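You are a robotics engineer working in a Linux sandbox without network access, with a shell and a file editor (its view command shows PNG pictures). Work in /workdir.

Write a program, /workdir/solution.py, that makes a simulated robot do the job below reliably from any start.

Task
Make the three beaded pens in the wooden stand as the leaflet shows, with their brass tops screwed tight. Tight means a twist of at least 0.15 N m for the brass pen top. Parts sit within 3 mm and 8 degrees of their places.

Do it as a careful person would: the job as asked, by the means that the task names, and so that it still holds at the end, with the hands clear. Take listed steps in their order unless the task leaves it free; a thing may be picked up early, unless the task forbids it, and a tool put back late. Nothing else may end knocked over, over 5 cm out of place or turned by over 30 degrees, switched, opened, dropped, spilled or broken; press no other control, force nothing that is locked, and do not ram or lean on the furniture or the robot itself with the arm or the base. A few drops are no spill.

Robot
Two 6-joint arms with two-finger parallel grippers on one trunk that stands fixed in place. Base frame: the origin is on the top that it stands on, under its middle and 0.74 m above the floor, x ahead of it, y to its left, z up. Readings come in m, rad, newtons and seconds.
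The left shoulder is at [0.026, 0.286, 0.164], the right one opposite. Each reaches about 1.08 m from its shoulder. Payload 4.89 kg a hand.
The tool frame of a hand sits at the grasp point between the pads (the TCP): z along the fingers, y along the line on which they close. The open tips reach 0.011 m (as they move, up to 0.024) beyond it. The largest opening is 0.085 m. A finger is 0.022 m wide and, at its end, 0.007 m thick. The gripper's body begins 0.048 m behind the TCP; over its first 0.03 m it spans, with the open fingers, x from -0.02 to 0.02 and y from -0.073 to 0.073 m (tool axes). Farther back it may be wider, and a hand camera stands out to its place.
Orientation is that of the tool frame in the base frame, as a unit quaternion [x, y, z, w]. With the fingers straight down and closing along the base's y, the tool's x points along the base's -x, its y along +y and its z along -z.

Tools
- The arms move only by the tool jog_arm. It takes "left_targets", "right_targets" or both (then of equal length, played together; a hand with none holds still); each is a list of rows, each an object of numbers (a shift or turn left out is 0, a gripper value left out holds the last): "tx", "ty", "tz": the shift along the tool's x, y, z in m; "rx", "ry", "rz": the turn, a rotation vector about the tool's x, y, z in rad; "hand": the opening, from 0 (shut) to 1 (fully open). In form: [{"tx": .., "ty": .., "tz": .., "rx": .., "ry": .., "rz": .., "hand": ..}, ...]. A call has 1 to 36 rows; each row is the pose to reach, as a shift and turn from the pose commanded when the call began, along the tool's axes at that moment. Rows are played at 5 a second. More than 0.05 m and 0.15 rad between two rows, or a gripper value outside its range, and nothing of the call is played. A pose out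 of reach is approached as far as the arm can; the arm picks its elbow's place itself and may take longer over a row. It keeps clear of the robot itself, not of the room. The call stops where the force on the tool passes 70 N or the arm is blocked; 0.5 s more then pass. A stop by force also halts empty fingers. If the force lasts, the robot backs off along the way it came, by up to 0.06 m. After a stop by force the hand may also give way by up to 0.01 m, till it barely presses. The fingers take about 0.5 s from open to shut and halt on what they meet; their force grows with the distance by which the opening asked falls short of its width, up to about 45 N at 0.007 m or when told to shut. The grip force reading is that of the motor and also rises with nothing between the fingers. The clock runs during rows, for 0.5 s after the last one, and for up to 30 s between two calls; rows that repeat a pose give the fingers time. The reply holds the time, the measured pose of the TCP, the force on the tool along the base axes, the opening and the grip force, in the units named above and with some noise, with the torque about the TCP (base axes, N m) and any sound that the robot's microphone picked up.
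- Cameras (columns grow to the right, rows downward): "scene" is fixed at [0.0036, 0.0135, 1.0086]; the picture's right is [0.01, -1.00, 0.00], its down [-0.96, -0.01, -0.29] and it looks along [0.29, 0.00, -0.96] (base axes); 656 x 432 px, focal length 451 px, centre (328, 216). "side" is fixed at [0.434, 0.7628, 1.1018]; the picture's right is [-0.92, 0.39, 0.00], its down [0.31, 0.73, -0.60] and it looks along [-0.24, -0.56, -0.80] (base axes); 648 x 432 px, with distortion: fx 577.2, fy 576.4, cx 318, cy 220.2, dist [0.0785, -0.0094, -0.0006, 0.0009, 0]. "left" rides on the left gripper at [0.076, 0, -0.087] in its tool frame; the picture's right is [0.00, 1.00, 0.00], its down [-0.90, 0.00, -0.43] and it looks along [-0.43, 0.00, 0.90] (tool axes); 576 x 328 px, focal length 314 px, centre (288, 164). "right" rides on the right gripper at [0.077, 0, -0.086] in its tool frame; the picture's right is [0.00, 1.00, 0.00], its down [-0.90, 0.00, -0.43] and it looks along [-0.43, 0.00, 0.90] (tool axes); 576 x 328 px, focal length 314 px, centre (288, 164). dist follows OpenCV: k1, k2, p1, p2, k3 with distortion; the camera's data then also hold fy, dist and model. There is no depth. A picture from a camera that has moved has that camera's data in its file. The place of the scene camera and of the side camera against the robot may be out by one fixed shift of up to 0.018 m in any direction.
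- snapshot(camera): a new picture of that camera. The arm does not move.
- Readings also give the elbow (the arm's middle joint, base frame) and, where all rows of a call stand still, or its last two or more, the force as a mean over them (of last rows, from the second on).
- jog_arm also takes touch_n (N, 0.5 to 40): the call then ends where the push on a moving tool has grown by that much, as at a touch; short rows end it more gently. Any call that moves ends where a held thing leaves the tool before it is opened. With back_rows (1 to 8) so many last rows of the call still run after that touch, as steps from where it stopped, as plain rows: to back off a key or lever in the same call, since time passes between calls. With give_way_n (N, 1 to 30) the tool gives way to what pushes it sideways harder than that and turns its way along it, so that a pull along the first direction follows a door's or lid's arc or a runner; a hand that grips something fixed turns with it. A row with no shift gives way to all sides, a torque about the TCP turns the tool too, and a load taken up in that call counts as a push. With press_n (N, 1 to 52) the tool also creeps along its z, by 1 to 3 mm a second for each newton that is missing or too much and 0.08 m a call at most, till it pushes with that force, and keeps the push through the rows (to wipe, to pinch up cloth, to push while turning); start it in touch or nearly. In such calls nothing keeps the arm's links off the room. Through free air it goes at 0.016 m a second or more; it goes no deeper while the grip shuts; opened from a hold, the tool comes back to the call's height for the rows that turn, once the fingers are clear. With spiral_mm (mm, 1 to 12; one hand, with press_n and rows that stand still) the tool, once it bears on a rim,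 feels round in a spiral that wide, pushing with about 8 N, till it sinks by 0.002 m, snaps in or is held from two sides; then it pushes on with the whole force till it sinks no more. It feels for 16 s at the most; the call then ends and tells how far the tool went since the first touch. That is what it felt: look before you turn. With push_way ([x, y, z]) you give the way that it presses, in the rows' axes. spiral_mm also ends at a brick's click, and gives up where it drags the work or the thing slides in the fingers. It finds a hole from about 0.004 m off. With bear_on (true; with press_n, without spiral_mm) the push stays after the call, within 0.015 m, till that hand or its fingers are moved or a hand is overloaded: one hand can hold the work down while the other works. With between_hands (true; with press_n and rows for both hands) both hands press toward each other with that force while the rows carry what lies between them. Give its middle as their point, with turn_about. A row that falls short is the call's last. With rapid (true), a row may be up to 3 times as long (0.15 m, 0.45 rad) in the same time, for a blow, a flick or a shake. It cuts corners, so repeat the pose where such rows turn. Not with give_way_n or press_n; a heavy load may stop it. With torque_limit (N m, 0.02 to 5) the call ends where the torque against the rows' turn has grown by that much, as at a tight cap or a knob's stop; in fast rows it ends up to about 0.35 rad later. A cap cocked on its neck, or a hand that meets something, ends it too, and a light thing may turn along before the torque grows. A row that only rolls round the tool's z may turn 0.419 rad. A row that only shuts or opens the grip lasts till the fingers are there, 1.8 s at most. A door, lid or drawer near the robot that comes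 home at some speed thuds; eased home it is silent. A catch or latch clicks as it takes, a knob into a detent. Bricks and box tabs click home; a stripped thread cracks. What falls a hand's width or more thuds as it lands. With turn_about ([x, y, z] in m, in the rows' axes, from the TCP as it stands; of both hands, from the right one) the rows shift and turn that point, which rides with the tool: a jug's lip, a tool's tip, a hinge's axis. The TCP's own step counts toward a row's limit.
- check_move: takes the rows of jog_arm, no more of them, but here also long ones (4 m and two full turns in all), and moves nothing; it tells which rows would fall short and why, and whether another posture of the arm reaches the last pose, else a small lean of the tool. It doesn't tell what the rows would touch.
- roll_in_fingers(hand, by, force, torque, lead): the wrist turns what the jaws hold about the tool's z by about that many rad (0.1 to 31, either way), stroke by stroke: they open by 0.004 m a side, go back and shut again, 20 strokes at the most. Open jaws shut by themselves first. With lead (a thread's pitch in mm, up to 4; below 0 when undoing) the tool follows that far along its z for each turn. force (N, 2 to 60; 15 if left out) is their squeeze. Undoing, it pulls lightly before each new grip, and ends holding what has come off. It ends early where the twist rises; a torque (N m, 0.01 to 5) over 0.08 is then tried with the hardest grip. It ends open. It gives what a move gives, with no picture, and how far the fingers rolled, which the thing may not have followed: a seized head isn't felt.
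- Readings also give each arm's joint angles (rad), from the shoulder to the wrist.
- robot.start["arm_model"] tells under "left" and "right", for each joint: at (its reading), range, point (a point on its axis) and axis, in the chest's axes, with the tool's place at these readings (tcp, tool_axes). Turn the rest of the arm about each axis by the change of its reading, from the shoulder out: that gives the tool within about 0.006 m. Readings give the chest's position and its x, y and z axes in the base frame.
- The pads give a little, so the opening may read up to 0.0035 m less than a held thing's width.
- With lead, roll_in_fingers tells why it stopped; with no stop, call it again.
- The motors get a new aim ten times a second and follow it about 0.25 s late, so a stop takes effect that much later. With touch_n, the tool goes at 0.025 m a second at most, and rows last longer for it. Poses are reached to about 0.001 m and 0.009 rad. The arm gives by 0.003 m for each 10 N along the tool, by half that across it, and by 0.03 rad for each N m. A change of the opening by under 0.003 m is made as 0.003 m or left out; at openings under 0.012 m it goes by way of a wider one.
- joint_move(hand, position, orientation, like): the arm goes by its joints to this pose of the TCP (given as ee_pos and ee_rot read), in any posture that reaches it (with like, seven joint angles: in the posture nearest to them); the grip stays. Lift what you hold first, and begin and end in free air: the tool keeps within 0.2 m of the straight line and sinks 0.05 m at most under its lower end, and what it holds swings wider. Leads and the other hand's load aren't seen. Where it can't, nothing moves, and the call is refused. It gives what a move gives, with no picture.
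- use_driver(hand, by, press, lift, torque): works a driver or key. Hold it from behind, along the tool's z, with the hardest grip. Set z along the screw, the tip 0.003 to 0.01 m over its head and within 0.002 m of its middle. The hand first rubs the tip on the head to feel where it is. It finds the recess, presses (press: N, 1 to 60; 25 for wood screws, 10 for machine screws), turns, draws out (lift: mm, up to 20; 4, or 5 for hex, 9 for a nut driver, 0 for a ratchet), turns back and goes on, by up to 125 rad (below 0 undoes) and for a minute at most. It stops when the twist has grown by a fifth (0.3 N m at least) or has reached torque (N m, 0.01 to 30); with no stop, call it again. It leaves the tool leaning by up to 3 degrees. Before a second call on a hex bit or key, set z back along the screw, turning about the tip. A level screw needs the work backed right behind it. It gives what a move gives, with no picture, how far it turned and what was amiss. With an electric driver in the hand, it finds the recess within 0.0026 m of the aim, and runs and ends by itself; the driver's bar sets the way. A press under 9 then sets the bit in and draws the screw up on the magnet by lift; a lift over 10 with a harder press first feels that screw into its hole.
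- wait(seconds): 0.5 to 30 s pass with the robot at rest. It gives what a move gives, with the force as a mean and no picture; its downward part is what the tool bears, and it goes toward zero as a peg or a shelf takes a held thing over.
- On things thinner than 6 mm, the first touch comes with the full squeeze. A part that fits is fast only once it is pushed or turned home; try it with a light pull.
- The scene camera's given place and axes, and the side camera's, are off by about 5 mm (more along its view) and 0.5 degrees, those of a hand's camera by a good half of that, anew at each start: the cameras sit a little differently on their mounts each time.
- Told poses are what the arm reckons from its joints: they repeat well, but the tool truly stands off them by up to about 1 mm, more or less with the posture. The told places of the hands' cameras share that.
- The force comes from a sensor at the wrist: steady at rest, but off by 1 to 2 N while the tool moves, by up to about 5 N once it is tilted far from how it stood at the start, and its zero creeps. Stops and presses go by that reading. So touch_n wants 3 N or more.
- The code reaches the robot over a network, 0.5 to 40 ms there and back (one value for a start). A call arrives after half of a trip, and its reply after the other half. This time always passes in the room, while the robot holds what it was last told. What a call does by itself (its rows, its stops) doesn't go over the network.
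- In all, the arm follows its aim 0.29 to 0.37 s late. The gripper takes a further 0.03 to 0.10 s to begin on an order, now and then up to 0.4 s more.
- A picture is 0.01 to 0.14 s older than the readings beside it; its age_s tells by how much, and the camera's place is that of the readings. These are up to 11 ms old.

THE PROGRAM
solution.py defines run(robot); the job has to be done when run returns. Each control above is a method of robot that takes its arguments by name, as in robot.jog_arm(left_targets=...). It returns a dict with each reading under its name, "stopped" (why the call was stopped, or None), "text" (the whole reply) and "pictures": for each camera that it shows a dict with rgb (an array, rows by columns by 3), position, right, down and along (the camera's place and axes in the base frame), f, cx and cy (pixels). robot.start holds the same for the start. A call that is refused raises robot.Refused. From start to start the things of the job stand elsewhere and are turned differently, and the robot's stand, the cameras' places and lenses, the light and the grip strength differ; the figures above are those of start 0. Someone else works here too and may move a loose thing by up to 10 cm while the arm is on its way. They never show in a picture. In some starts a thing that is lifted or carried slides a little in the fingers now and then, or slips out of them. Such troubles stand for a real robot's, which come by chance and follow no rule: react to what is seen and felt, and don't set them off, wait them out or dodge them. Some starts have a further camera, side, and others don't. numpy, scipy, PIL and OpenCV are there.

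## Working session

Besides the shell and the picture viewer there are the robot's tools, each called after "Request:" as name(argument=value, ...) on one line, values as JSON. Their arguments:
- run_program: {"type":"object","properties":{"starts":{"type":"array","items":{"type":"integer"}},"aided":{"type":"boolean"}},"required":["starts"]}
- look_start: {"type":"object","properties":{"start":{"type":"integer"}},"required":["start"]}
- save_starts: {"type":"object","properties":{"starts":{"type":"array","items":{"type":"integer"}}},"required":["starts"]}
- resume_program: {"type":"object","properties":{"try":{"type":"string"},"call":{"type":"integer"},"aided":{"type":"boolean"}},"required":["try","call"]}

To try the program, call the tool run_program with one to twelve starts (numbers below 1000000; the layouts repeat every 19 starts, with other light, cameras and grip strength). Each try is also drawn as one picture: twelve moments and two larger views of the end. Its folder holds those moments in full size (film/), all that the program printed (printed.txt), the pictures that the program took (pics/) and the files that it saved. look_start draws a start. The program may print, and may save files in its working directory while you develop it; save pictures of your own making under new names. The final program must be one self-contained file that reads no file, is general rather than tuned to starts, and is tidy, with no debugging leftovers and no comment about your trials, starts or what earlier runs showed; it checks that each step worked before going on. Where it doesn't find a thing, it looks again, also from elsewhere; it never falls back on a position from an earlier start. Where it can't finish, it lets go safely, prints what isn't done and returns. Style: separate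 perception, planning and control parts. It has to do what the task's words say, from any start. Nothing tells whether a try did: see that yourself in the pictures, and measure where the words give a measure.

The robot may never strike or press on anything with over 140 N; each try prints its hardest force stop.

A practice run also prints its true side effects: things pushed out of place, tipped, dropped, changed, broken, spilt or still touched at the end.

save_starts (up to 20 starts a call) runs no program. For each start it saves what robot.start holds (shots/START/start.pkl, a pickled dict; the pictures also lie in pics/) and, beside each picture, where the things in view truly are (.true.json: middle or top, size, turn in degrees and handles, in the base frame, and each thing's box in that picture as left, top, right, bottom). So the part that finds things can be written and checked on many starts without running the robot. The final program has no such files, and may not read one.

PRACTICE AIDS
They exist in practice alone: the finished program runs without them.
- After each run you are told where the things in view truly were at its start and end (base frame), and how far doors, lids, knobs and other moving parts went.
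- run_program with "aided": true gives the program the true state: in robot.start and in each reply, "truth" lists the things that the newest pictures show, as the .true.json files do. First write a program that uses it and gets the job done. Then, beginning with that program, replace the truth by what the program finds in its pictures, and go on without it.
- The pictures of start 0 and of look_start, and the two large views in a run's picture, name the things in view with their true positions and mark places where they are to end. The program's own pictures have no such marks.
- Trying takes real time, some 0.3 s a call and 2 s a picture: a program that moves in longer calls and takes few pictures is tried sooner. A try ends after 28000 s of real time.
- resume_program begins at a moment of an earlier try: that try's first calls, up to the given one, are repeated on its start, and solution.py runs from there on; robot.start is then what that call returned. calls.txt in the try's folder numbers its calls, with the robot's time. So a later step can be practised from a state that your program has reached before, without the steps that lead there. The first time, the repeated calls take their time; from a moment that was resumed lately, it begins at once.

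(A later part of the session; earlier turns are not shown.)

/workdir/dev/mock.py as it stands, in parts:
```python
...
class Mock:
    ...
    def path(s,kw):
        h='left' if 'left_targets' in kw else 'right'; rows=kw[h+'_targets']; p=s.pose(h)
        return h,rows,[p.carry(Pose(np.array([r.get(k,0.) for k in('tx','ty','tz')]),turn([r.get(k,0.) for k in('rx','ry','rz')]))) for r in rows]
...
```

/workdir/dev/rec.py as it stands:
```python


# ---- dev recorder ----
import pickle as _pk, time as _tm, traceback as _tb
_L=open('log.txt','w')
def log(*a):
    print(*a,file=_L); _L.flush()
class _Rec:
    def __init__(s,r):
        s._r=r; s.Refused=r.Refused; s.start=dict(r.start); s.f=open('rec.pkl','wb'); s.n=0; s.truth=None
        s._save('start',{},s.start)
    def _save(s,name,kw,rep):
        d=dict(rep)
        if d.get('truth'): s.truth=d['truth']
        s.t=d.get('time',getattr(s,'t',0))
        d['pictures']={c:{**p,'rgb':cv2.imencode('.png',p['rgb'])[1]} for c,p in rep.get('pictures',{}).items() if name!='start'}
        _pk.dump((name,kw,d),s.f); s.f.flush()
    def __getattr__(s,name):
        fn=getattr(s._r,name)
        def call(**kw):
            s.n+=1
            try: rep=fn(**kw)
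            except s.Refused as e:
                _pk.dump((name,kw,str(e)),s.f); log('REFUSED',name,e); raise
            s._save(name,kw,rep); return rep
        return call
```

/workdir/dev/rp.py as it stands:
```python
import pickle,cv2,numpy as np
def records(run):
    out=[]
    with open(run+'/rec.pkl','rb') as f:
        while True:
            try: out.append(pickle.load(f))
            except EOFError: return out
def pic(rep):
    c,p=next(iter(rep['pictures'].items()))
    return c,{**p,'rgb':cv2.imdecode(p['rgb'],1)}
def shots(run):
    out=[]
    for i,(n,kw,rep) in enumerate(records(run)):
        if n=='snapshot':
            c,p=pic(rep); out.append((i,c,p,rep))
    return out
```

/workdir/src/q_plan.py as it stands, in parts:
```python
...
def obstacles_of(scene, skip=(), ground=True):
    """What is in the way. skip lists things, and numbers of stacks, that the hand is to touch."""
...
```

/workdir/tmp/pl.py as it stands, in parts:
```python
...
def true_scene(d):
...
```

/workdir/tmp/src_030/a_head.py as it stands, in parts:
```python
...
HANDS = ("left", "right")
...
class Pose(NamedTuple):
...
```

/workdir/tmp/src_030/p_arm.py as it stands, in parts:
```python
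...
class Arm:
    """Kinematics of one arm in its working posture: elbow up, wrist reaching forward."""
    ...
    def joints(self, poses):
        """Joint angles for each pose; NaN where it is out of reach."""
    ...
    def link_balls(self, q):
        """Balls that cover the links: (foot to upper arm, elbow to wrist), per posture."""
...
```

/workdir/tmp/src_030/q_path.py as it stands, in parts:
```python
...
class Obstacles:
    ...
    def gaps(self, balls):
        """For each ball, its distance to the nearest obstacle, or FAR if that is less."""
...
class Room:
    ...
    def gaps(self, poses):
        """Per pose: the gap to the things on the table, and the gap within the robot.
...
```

```bash
cd /workdir; dev/C 032_start25 37 41 | cut -c1-420; python3 - <<'EOF'
import sys; sys.path.insert(0,'/workdir/dev')
from rp import *
r=records('/workdir/runs/032_start25')
for i in (39,40): print({k:v for k,v in r[i][2].items() if k.startswith('right')})
EOF
sed -n 54,155p src/p_arm.py; sed -n 1,100p src/q_path.py
```

```text
#37 jog_arm {'right_targets': "29 rows last {'tx': 0.0096, 'ty': 0.6532, 'tz': 0.2886, 'rx': -0.8161, 'ry': 0.6288, 'rz': 1.7025}"}
   t 86.5 [0.3299, 0.2331, 0.0712] F [1.0, 0.7, 2.7] T [-0.33, 0.16, 0.01] o 0.0404
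#38 jog_arm {'right_targets': '1 rows last {}'}
   t 87.5 [0.3299, 0.233, 0.0712] F [0.7, 1.1, 2.6] T [-0.34, 0.11, -0.02] o 0.0
#39 jog_arm {'right_targets': "22 rows last {'tx': -0.0371, 'ty': -0.0004, 'tz': 0.0297}", 'touch_n': 5.0}
   t 91.6 [0.3292, 0.233, 0.0313] F [0.5, 0.3, 3.5] T [-0.28, 0.13, -0.02] o 0.0
    stopped in row 18 (right hand): the force on the tool changed by as much as was asked; the commanded pose now lies on the row's line, as far along as the tool got
#40 jog_arm {'right_targets': '6 rows last {}', 'press_n': 45.0, 'push_way': [-0.787175372103913, 0.004874671319883339, 0.6167099570564673], 'bear_on': True}
   t 92.8 [0.3296, 0.233, 0.0318] F [0.9, 0.8, 2.4] T [-0.29, 0.13, -0.01] o 0.0
    the right forearm leant on something, up to 68 N | hardest press of base, trunk or arm so far: 67 N | stops so far: 1 | stopped in row 4 (right hand): the arm was blocked (forearm on something outside); the commanded pose is now the measured one
#41 check_move {'left_targets': "24 rows last {'tx': -0.0055, 'ty': -0.1321, 'tz': 0.3274, 'rx': 0.0044, 'ry': -0.0009, 'rz': -0.5256}"}
    every row is in reach
{'right_ee_pos': [0.3292, 0.233, 0.0313], 'right_ee_rot': [0.714, 0.546, 0.346, -0.268], 'right_contact_force': [0.5, 0.3, 3.5], 'right_torque': [-0.28, 0.13, -0.02], 'right_opening': 0.0, 'right_finger_force': 28.9, 'right_joint angles': [0.869, 0.764, 0.0, 2.011, 3.632, 1.229, 2.864], 'right_elbow': [0.244, -0.1909, 0.4711], "right joints allow a turn about the tool's z of": [0.175, -5.934]}
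{'right_ee_pos': [0.3296, 0.233, 0.0318], 'right_ee_rot': [0.712, 0.546, 0.35, -0.267], 'right_contact_force': [0.9, 0.8, 2.4], 'right_mean force': [-1.04, -1.7, 10.38], 'right_torque': [-0.29, 0.13, -0.01], 'right_opening': 0.0, 'right_finger_force': 28.4, 'right_joint angles': [0.871, 0.766, 0.0, 2.011, 3.641, 1.23, 2.862], 'right_elbow': [0.245, -0.1899, 0.4701], "right joints allow a turn about the tool's z of": [0.175, -5.934]}


class HandState(NamedTuple):
    """What a hand is like: where, how far open, and balls that cover its load (tool frame)."""
    pose: Pose
    opening: float
    load: np.ndarray = np.empty((0, 4))


class Arm:
    """Kinematics of one arm in its working posture: elbow up, wrist reaching forward."""
    FOOT_BALLS = 4

    def __init__(self, hand, start):
        model = start["arm_model"][hand]
        points = np.array(model["point"]) + start["chest position"]
        across = np.array(model["axis"][1])
        self.side = 1.0 if hand == "left" else -1.0
        self.base = points[0]
        self.limits = np.array(model["range"])[[0, 1, 3, 4, 5, 6]]
        self.insets = -self.side * (points - self.base) @ across
        flat = points - np.outer(points @ across, across)
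        self.upper, self.fore = length(flat[3] - flat[1]), length(flat[4] - flat[3])
        self.wrist = length(flat[6, :2] - flat[5, :2])
        self.tool = points[5, 2] - model["tcp"][2] - start["chest position"][2]

    def _plane(self, swing):
        """The forward and leftward directions of the plane in which the arm bends."""
        h, zero = -self.side * swing, np.zeros_like(swing)
        return (np.stack([np.cos(h), np.sin(h), zero], -1),
                np.stack([-np.sin(h), np.cos(h), zero], -1))

    def joints(self, poses):
        """Joint angles for each pose; NaN where it is out of reach."""
        P, R = np.array([q.p for q in poses]), np.array([q.R for q in poses])
        x, z = R[:, :, 0], R[:, :, 2]
        centre = P - self.tool * z - self.base
        with np.errstate(invalid="ignore", divide="ignore"):
            swing = (-self.side * np.arctan2(centre[:, 1], centre[:, 0])
                     - np.arcsin(self.insets[5] / np.hypot(centre[:, 0], centre[:, 1])))
            forward, left = self._plane(swing)
            axis = unit(np.cross(z, left))
            end = centre - self.wrist * axis
            out, high = (end * forward).sum(1), end[:, 2]
            elbow = np.arccos((out ** 2 + high ** 2 - self.upper ** 2 - self.fore ** 2)
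                              / (2 * self.upper * self.fore))
        shoulder = np.arctan2(out, high) - np.arctan2(
            self.fore * np.sin(elbow), self.upper + self.fore * np.cos(elbow))
        nod = shoulder + elbow - np.arctan2(-axis[:, 2], (axis * forward).sum(1))
        lean = np.arccos(np.clip(-self.side * (z * left).sum(1), -1, 1))
        roll = -self.side * np.arctan2((np.cross(axis, -x) * z).sum(1), -(axis * x).sum(1))
        return np.stack([swing, shoulder, elbow, nod, lean, roll], 1)

    def slack(self, q):
        """The least distance of any joint from its end; negative where out of reach."""
        room = np.minimum(q - self.limits[:, 0], self.limits[:, 1] - q).min(1)
        return np.nan_to_num(room, nan=-1.0)

    def _chain(self, q):
        forward, left = self._plane(q[:, 0])

        def along(angle):
            return np.sin(angle)[:, None] * forward + np.cos(angle)[:, None] * UP

        elbow = self.base + self.upper * along(q[:, 1])
        end = elbow + self.fore * along(q[:, 1] + q[:, 2])
        return -self.side * left, elbow, end, along(q[:, 1] + q[:, 2] - q[:, 3] + np.pi / 2)

    def poses(self, q):
        inward, _, end, axis = self._chain(q)
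        z = (np.cos(q[:, 4:5]) * inward
             + np.sin(q[:, 4:5]) * self.side * np.cross(axis, inward))
        roll = -self.side * q[:, 5:6]
        x = -np.cos(roll) * axis - np.sin(roll) * np.cross(z, axis)
        P = end + self.insets[5] * inward + self.wrist * axis + self.tool * z
        return [Pose(p, R) for p, R in zip(P, np.stack([x, np.cross(z, x), z], -1))]

    def link_balls(self, q):
        """Balls that cover the links: (foot to upper arm, elbow to wrist), per posture."""
        inward, elbow, end, axis = self._chain(q)
        base = np.broadcast_to(self.base, elbow.shape)
        shoulder, wrist = self.insets[1] * inward, end + self.insets[5] * inward

        def cover(*links):
            return np.concatenate([
                np.concatenate([np.linspace(a, b, n, axis=1), np.full((len(q), n, 1), r)], 2)
                for a, b, r, n in links], 1)

        return (cover((base - 0.14 * UP, base + 0.02 * UP, 0.072, self.FOOT_BALLS),
                      (base + 0.06 * inward, base + 0.15 * inward, 0.068, 3),
                      (base + shoulder, elbow + shoulder, 0.060, 10)),
                cover((elbow + shoulder, elbow, 0.066, 3),
                      (elbow, end, 0.048, 11),
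                      (end - 0.025 * inward, wrist, 0.046, 5),
                      (wrist - 0.025 * axis, wrist + self.wrist * axis, 0.046, 4)))

    def balls(self, state):
        """Balls that cover the whole arm, with its hand and load, in one posture."""
        hand = carried(np.vstack([hand_balls(state.opening), state.load]), [state.pose])
        return np.concatenate([*self.link_balls(self.joints([state.pose])), hand], 1)


# =============================================================================
# Planning: clear paths
# =============================================================================

@dataclass
class Obstacles:
    """Boxes (pose, half sizes) and rods (end, end, radius) on the table top."""
    boxes: list = field(default_factory=list)
    rods: list = field(default_factory=list)
    FAR = 0.06

    def gaps(self, balls):
        """For each ball, its distance to the nearest obstacle, or FAR if that is less."""
        *centres, radii = balls.reshape(-1, 4).T
        centres, gap = np.array(centres), np.full(len(radii), self.FAR)
        for pose, half in self.boxes:
            beyond = np.abs(pose.R.T @ (centres - pose.p[:, None])) - half[:, None]
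            outside = np.linalg.norm(np.maximum(beyond, 0), axis=0)
            gap = np.minimum(gap, outside + np.minimum(beyond.max(0), 0) - radii)
        low = np.flatnonzero(centres[2] - radii < self.FAR + max((max(a[2], b[2]) + r for a, b, r in self.rods), default=0))
        centres, radii = centres[:, low], radii[low]
        for a, b, radius in self.rods:
            rel, span = centres - np.reshape(a, (3, 1)), np.subtract(b, a)
            rel -= np.outer(span, np.clip(span @ rel / max(span @ span, 1e-12), 0, 1))
            gap[low] = np.minimum(gap[low], np.sqrt(np.einsum("ij,ij->j", rel, rel)) - radius - radii)
        return gap.reshape(balls.shape[:-1])

    def around(self, place, reach):
        """Without the rods that stand farther than reach from a place."""
        return Obstacles(self.boxes, [(a, b, r) for a, b, r in self.rods
                                      if length((a + b)[:2] / 2 - place[:2]) - length((a - b)[:2]) / 2 < reach])


TRUNK = Obstacles(
    boxes=[(upright_at([-0.02, 0.0, 0.095]), np.array([0.10, 0.028, 0.02]))],
    rods=[((0.0, 0.0, 0.0), (0.0, 0.0, 0.04), 0.052), ((0.0, 0.0, 0.1), (-0.22, 0.0, 1.0), 0.026)])


def ball_gaps(a, b):
    """Per posture, the least gap between two sets of balls."""
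    a, b = a.astype(np.float32), b.astype(np.float32)
    gaps = -2 * a[..., :3] @ b[..., :3].transpose(0, 2, 1)
    gaps += (a[..., :3] ** 2).sum(-1)[:, :, None] + (b[..., :3] ** 2).sum(-1)[:, None, :] + 1e-6
    return ((np.sqrt(gaps) - b[:, None, :, 3]).min(2) - a[..., 3]).min(1)


def line(a, b, step=0.015, twist=0.1):
    """Poses on the straight way from a to b, both included."""
    vector = turn_between(a.R, b.R)
    count = int(max(length(b.p - a.p) / step, length(vector) / twist)) + 2
    return [Pose(a.p + s * (b.p - a.p), a.R @ turn(s * vector)) for s in np.linspace(0, 1, count)]


class Room:
    """The free room of one arm, given the obstacles and where the other arm stands."""
    TRAVEL_HEIGHTS = (0.0, 0.09, 0.15, 0.21, 0.27, 0.33, 0.40, 0.48)
    TRAVEL_MARGIN = 0.014
    ROBOT_MARGIN = 0.008
    STOPS = np.array(list(itertools.product((0.22, 0.30, 0.38, 0.46), np.linspace(-0.4, 0.4, 9), (0.12, 0.20, 0.30))))

    def __init__(self, arms, hand, state, partner, obstacles):
        self.arm, self.obstacles = arms[hand], obstacles
        self.hand = np.vstack([hand_balls(state.opening), state.load])
        self.mate = arms[other(hand)].balls(partner)

    def gaps(self, poses):
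        """Per pose: the gap to the things on the table, and the gap within the robot.

        The second is also small near the ends of the joints, and negative beyond them.
        """
        q = self.arm.joints(poses)
        inner, outer = self.arm.link_balls(np.nan_to_num(q))
        hand = carried(self.hand, poses)
        whole = np.concatenate([hand, outer, inner[:, Arm.FOOT_BALLS:]], 1)
        things = np.minimum(self.obstacles.gaps(whole).min(1), (outer[..., 2] - outer[..., 3]).min(1))
        return things, np.min([
            ball_gaps(np.concatenate([hand, outer[:, -6:]], 1), inner),
            ball_gaps(hand[:, self.hand[:, 2] > -0.2], outer[:, 3:13]),
            ball_gaps(whole, self.mate), TRUNK.gaps(whole).min(1), 0.4 * (self.arm.slack(q) - 0.02)], axis=0)

    def sights(self, poses, place):
        """Per pose, by how much the camera's line of sight to a place clears the robot and other things."""
        cameras = carried(np.array([[*CAMERA_PLACE, 0.0]]), poses)
        rays = cameras + np.linspace(0.1, 0.9, 17)[:, None] * ([*place, 0.0] - cameras)
        inner, _ = self.arm.link_balls(self.arm.joints(poses))
        fingers = carried(self.hand[self.hand[:, 2] > -0.06], poses)
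        beside = np.linalg.norm(rays[..., :2] - place[:2], axis=-1) > 0.025
        return np.min([ball_gaps(rays, inner), ball_gaps(rays, self.mate), 2 * ball_gaps(rays, fingers),
                       np.where(beside, self.obstacles.gaps(rays), np.inf).min(1)], axis=0)

    def clearance(self, poses):
        """The least gap to the things along a path; -1 where the arm cannot follow it."""
        things, robot = self.gaps(poses)
        jump = np.abs(np.diff(self.arm.joints(poses), axis=0)).max(initial=0)
        return float(things.min()) if robot.min() > self.ROBOT_MARGIN and jump < 1 else -1.0

    def _swing(self, a, b):
        """The way from a to b with every joint turning evenly."""
        qa, qb = self.arm.joints([a, b])
        if self.arm.slack(np.array([qa, qb])).min() < 0:
```

View /workdir/runs/032_start25/film.png

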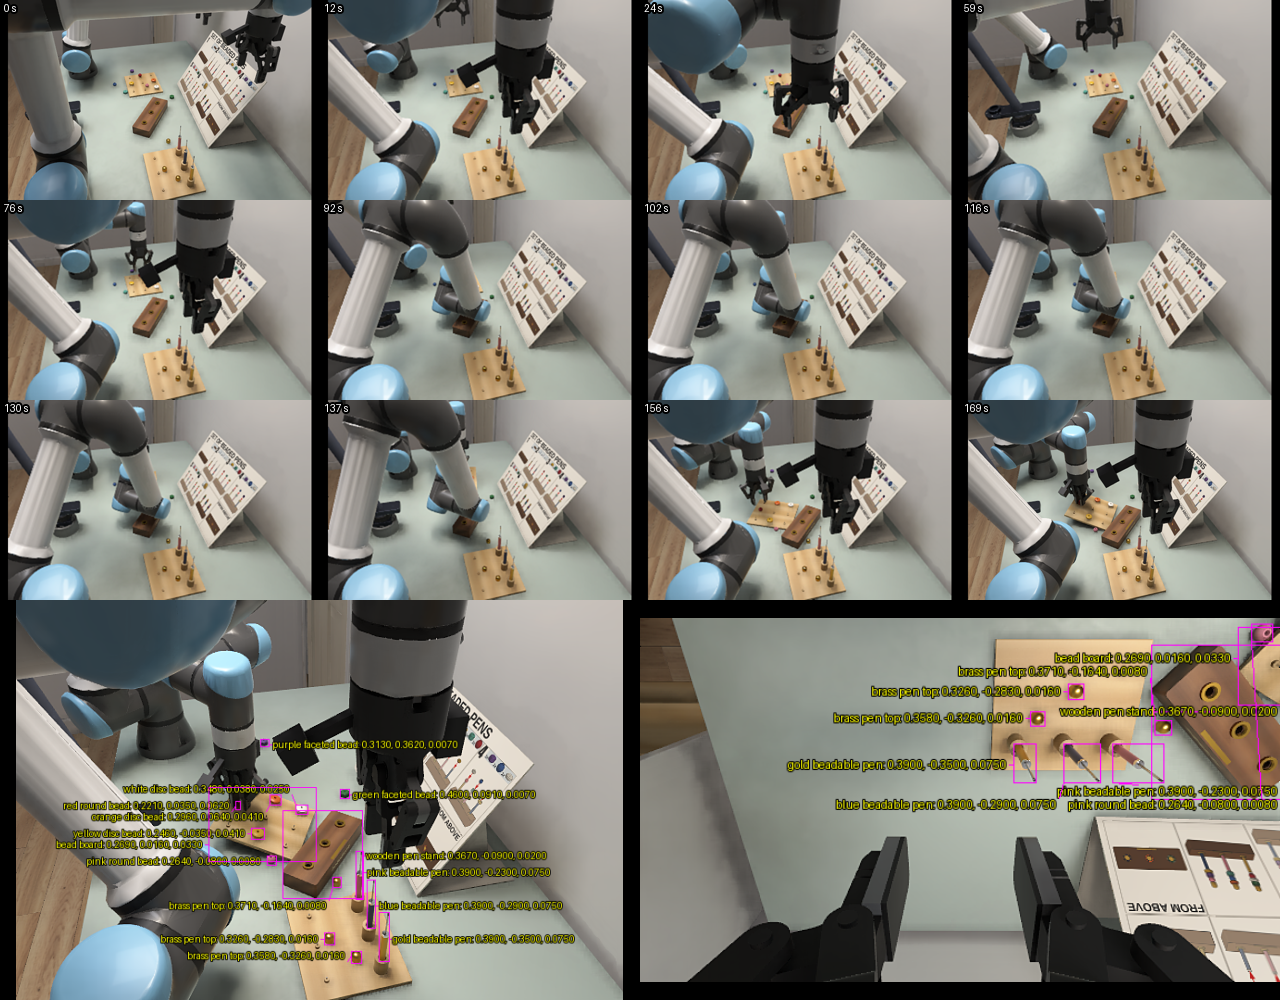

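```bash
cd /workdir; cat > tmp/dg2.py <<'EOF'
import sys,time; sys.path.insert(0,'/workdir/tmp'); sys.path.insert(0,'/workdir/dev')
import lib, pl
from lib import *
from rp import records
r=records('/workdir/runs/032_start25'); st=r[0][2]; arms={h:Arm(h,st) for h in HANDS}
d=pl.D[6]; d['k']=6; w=pl.true_scene(d)
for i in (39,40):
    x=r[i][2]; pose=Pose(np.array(x['right_ee_pos']),Rotation.from_quat(x['right_ee_rot']).as_matrix())
    inner,outer=arms['right'].link_balls(arms['right'].joints([pose])); g=obstacles_of(w).gaps(outer)[0]; print((g*1000).round(), outer[0,g.argmin()])
EOF
OMP_NUM_THREADS=1 python3 tmp/dg2.py; grep -h "leant\|hardest press" -r runs/02[45]*/calls.txt | head -3; python3 - <<'EOF'
import sys,glob; sys.path.insert(0,'/workdir/dev')
from rp import *
for d in sorted(glob.glob('/workdir/runs/025*'))+sorted(glob.glob('/workdir/runs/032*')):
    try: r=records(d)
    except Exception as e: continue
    L=[(i,[l for l in x[2].get('text','').split('\n') if 'leant' in l][0][:60]) for i,x in enumerate(r) if isinstance(x[2],dict) and 'leant' in x[2].get('text','')]
    print(d[-11:],L[:2],end='; ')
EOF
```

```text
[60. 60. 60. 60. 60. 60. 60. 60. 60. 60. 60. 60. 52. 15. 23. 17. 17. 20. 39. 28. 49. 60. 60.] [ 0.3 -0.1  0.1  0. ]
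[60. 60. 60. 60. 60. 60. 60. 60. 60. 60. 60. 60. 51. 14. 22. 16. 16. 19. 39. 27. 48. 60. 60.] [ 0.3 -0.1  0.1  0. ]
/025_start0 []; 025_start10 []; 025_start11 []; 025_start12 []; 025_start13 []; 025_start15 []; 025_start20 []; 025_start22 []; 025_start24 []; 025_start35 []; /025_start6 []; /025_start8 []; 032_start11 []; 032_start25 [(40, 'the right forearm leant on something, up to 68 N'), (42, 'the right forearm leant on something, up to 18 N')]; 032_start30 []; 032_start44 []; 032_start49 []; /032_start6 [(40, 'the right forearm leant on something, up to 68 N'), (42, 'the right forearm leant on something, up to 19 N')]; 
```

```bash
cd /workdir; sed -n 225,275p src/f_close.py; awk 'length>120{print FILENAME": "FNR": "$0}' src/*.py
```

```text
def lean_toward(socket, point):
    """The attitude of a pen in a socket whose axis passes through a point."""
    return leaning(point - [*socket[:2], SEATED_PEN_HEIGHT - 0.02])


def study_last(views, socket, stack, depth_doubt=0.0005):
    """The fit of the last part of a stack, and the height on the pen at which its middle belongs."""
    fit = study_seated(views, socket, stack[0], len(stack) == 1)
    if len(stack) == 1:
        rod = fit_rod(views, fit.pose, BARE_ROD, freedom([0.001, 0.001, 0]), (5, 3, 2))
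        clearer = max(fit, rod, key=support_of) if rod.support > 0.15 else rod  # An empty socket looks like a barrel.
        return clearer._replace(pose=rod.pose), 0.0
    last = stack[-1].shape
    height = PEN_END - TOP_RESTS_BY + last.half if last is TOP else stack_height(stack[1:]) - last.half
    return study_stacked(views, stack[-1], fit.pose.to_base(height * UP), depth_doubt), height


def last_in_place(views, socket, stack):
    fit, _ = study_last(views, socket, stack, 0.003 if stack[-1].shape is TOP else 0.0005)
    return fit.support > 0.4 and fit.hits > 6


def study_rod(views, socket, stack):
    """The pose of a pen with its beads in the stand; None if it is not seen there."""
    fit, height = study_last(views, socket, stack)
    if fit.support < 0.3:
        return None
    if not height:
        return fit.pose
    R, low = lean_toward(socket, fit.pose.p), min(stack_height(stack[1:]) + 0.006, PEN_END - 0.005)
    return fit_rod(views, Pose(fit.pose.p - R @ (height * UP), R), low, freedom([0.0004, 0.0004, 0]), (2, 2)).pose


def study_top(views, socket, stack):
    """The pose of the top on a pen, with z along the pen; None if it is not seen there."""
    fit, _ = study_last(views, socket, stack, 0.003)
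    return Pose(fit.pose.p, lean_toward(socket, fit.pose.p)) if fit.support > 0.45 and fit.hits > 20 else None


def barrel_aside(view, kind, place):
    """How far a pen's barrel stands from a place, along the line on which the fingers close; or None."""
    fit = fit_barrel([view], kind, upright_at(place), (-0.012, 0.015),
                     freedom([0, 0.003, 0], [0.02, 0, 0], view.hand.R), (12, 6, 3, 2))
    return fit.pose.p - place if fit.support > 0.4 else None


src/f_close.py: 84:                          + [side_trace(view, pose, BARREL.radius, *PEN_PAINT, inside) for view, inside in pairs if sides])
src/q_path.py: 20:         low = np.flatnonzero(centres[2] - radii < self.FAR + max((max(a[2], b[2]) + r for a, b, r in self.rods), default=0))
src/q_plan.py: 161:             (LYING_PEN_GRIP, 0.02, 0.01, 0, -0.012, -0.026), (0, np.pi), np.radians([-45, -36, -18, 0]), (0.0032, 0.006)):
src/q_plan.py: 224:         for apart, swing, pitch in itertools.product((0.035, 0.045, 0.06, 0.08), (0, 0.5, -0.5), (0.5, 0.7, -0.6, -0.9)):
```

```bash
cd /workdir; ls; wc -l src/*.py; cat dev/build.sh
```

```text
dev
pics
runs
shots
solution.py
src
start0
tmp
   119 src/a_head.py
   108 src/b_kit.py
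   244 src/c_view.py
    54 src/d_lens.py
   218 src/e_survey.py
   270 src/f_close.py
   199 src/g_scene.py
   155 src/p_arm.py
   154 src/q_path.py
   374 src/q_plan.py
   134 src/r_rig.py
   176 src/s_crew.py
   451 src/t_job.py
  2656 total
#!/bin/bash
# dev/build.sh [final]
cd /workdir
if [ "$1" = final ]; then cat src/*.py > solution.py; else cat src/*.py dev/rec.py dev/spy.py $1 > solution.py; fi
python3 -c "import solution" && rm -rf __pycache__ log.txt
```

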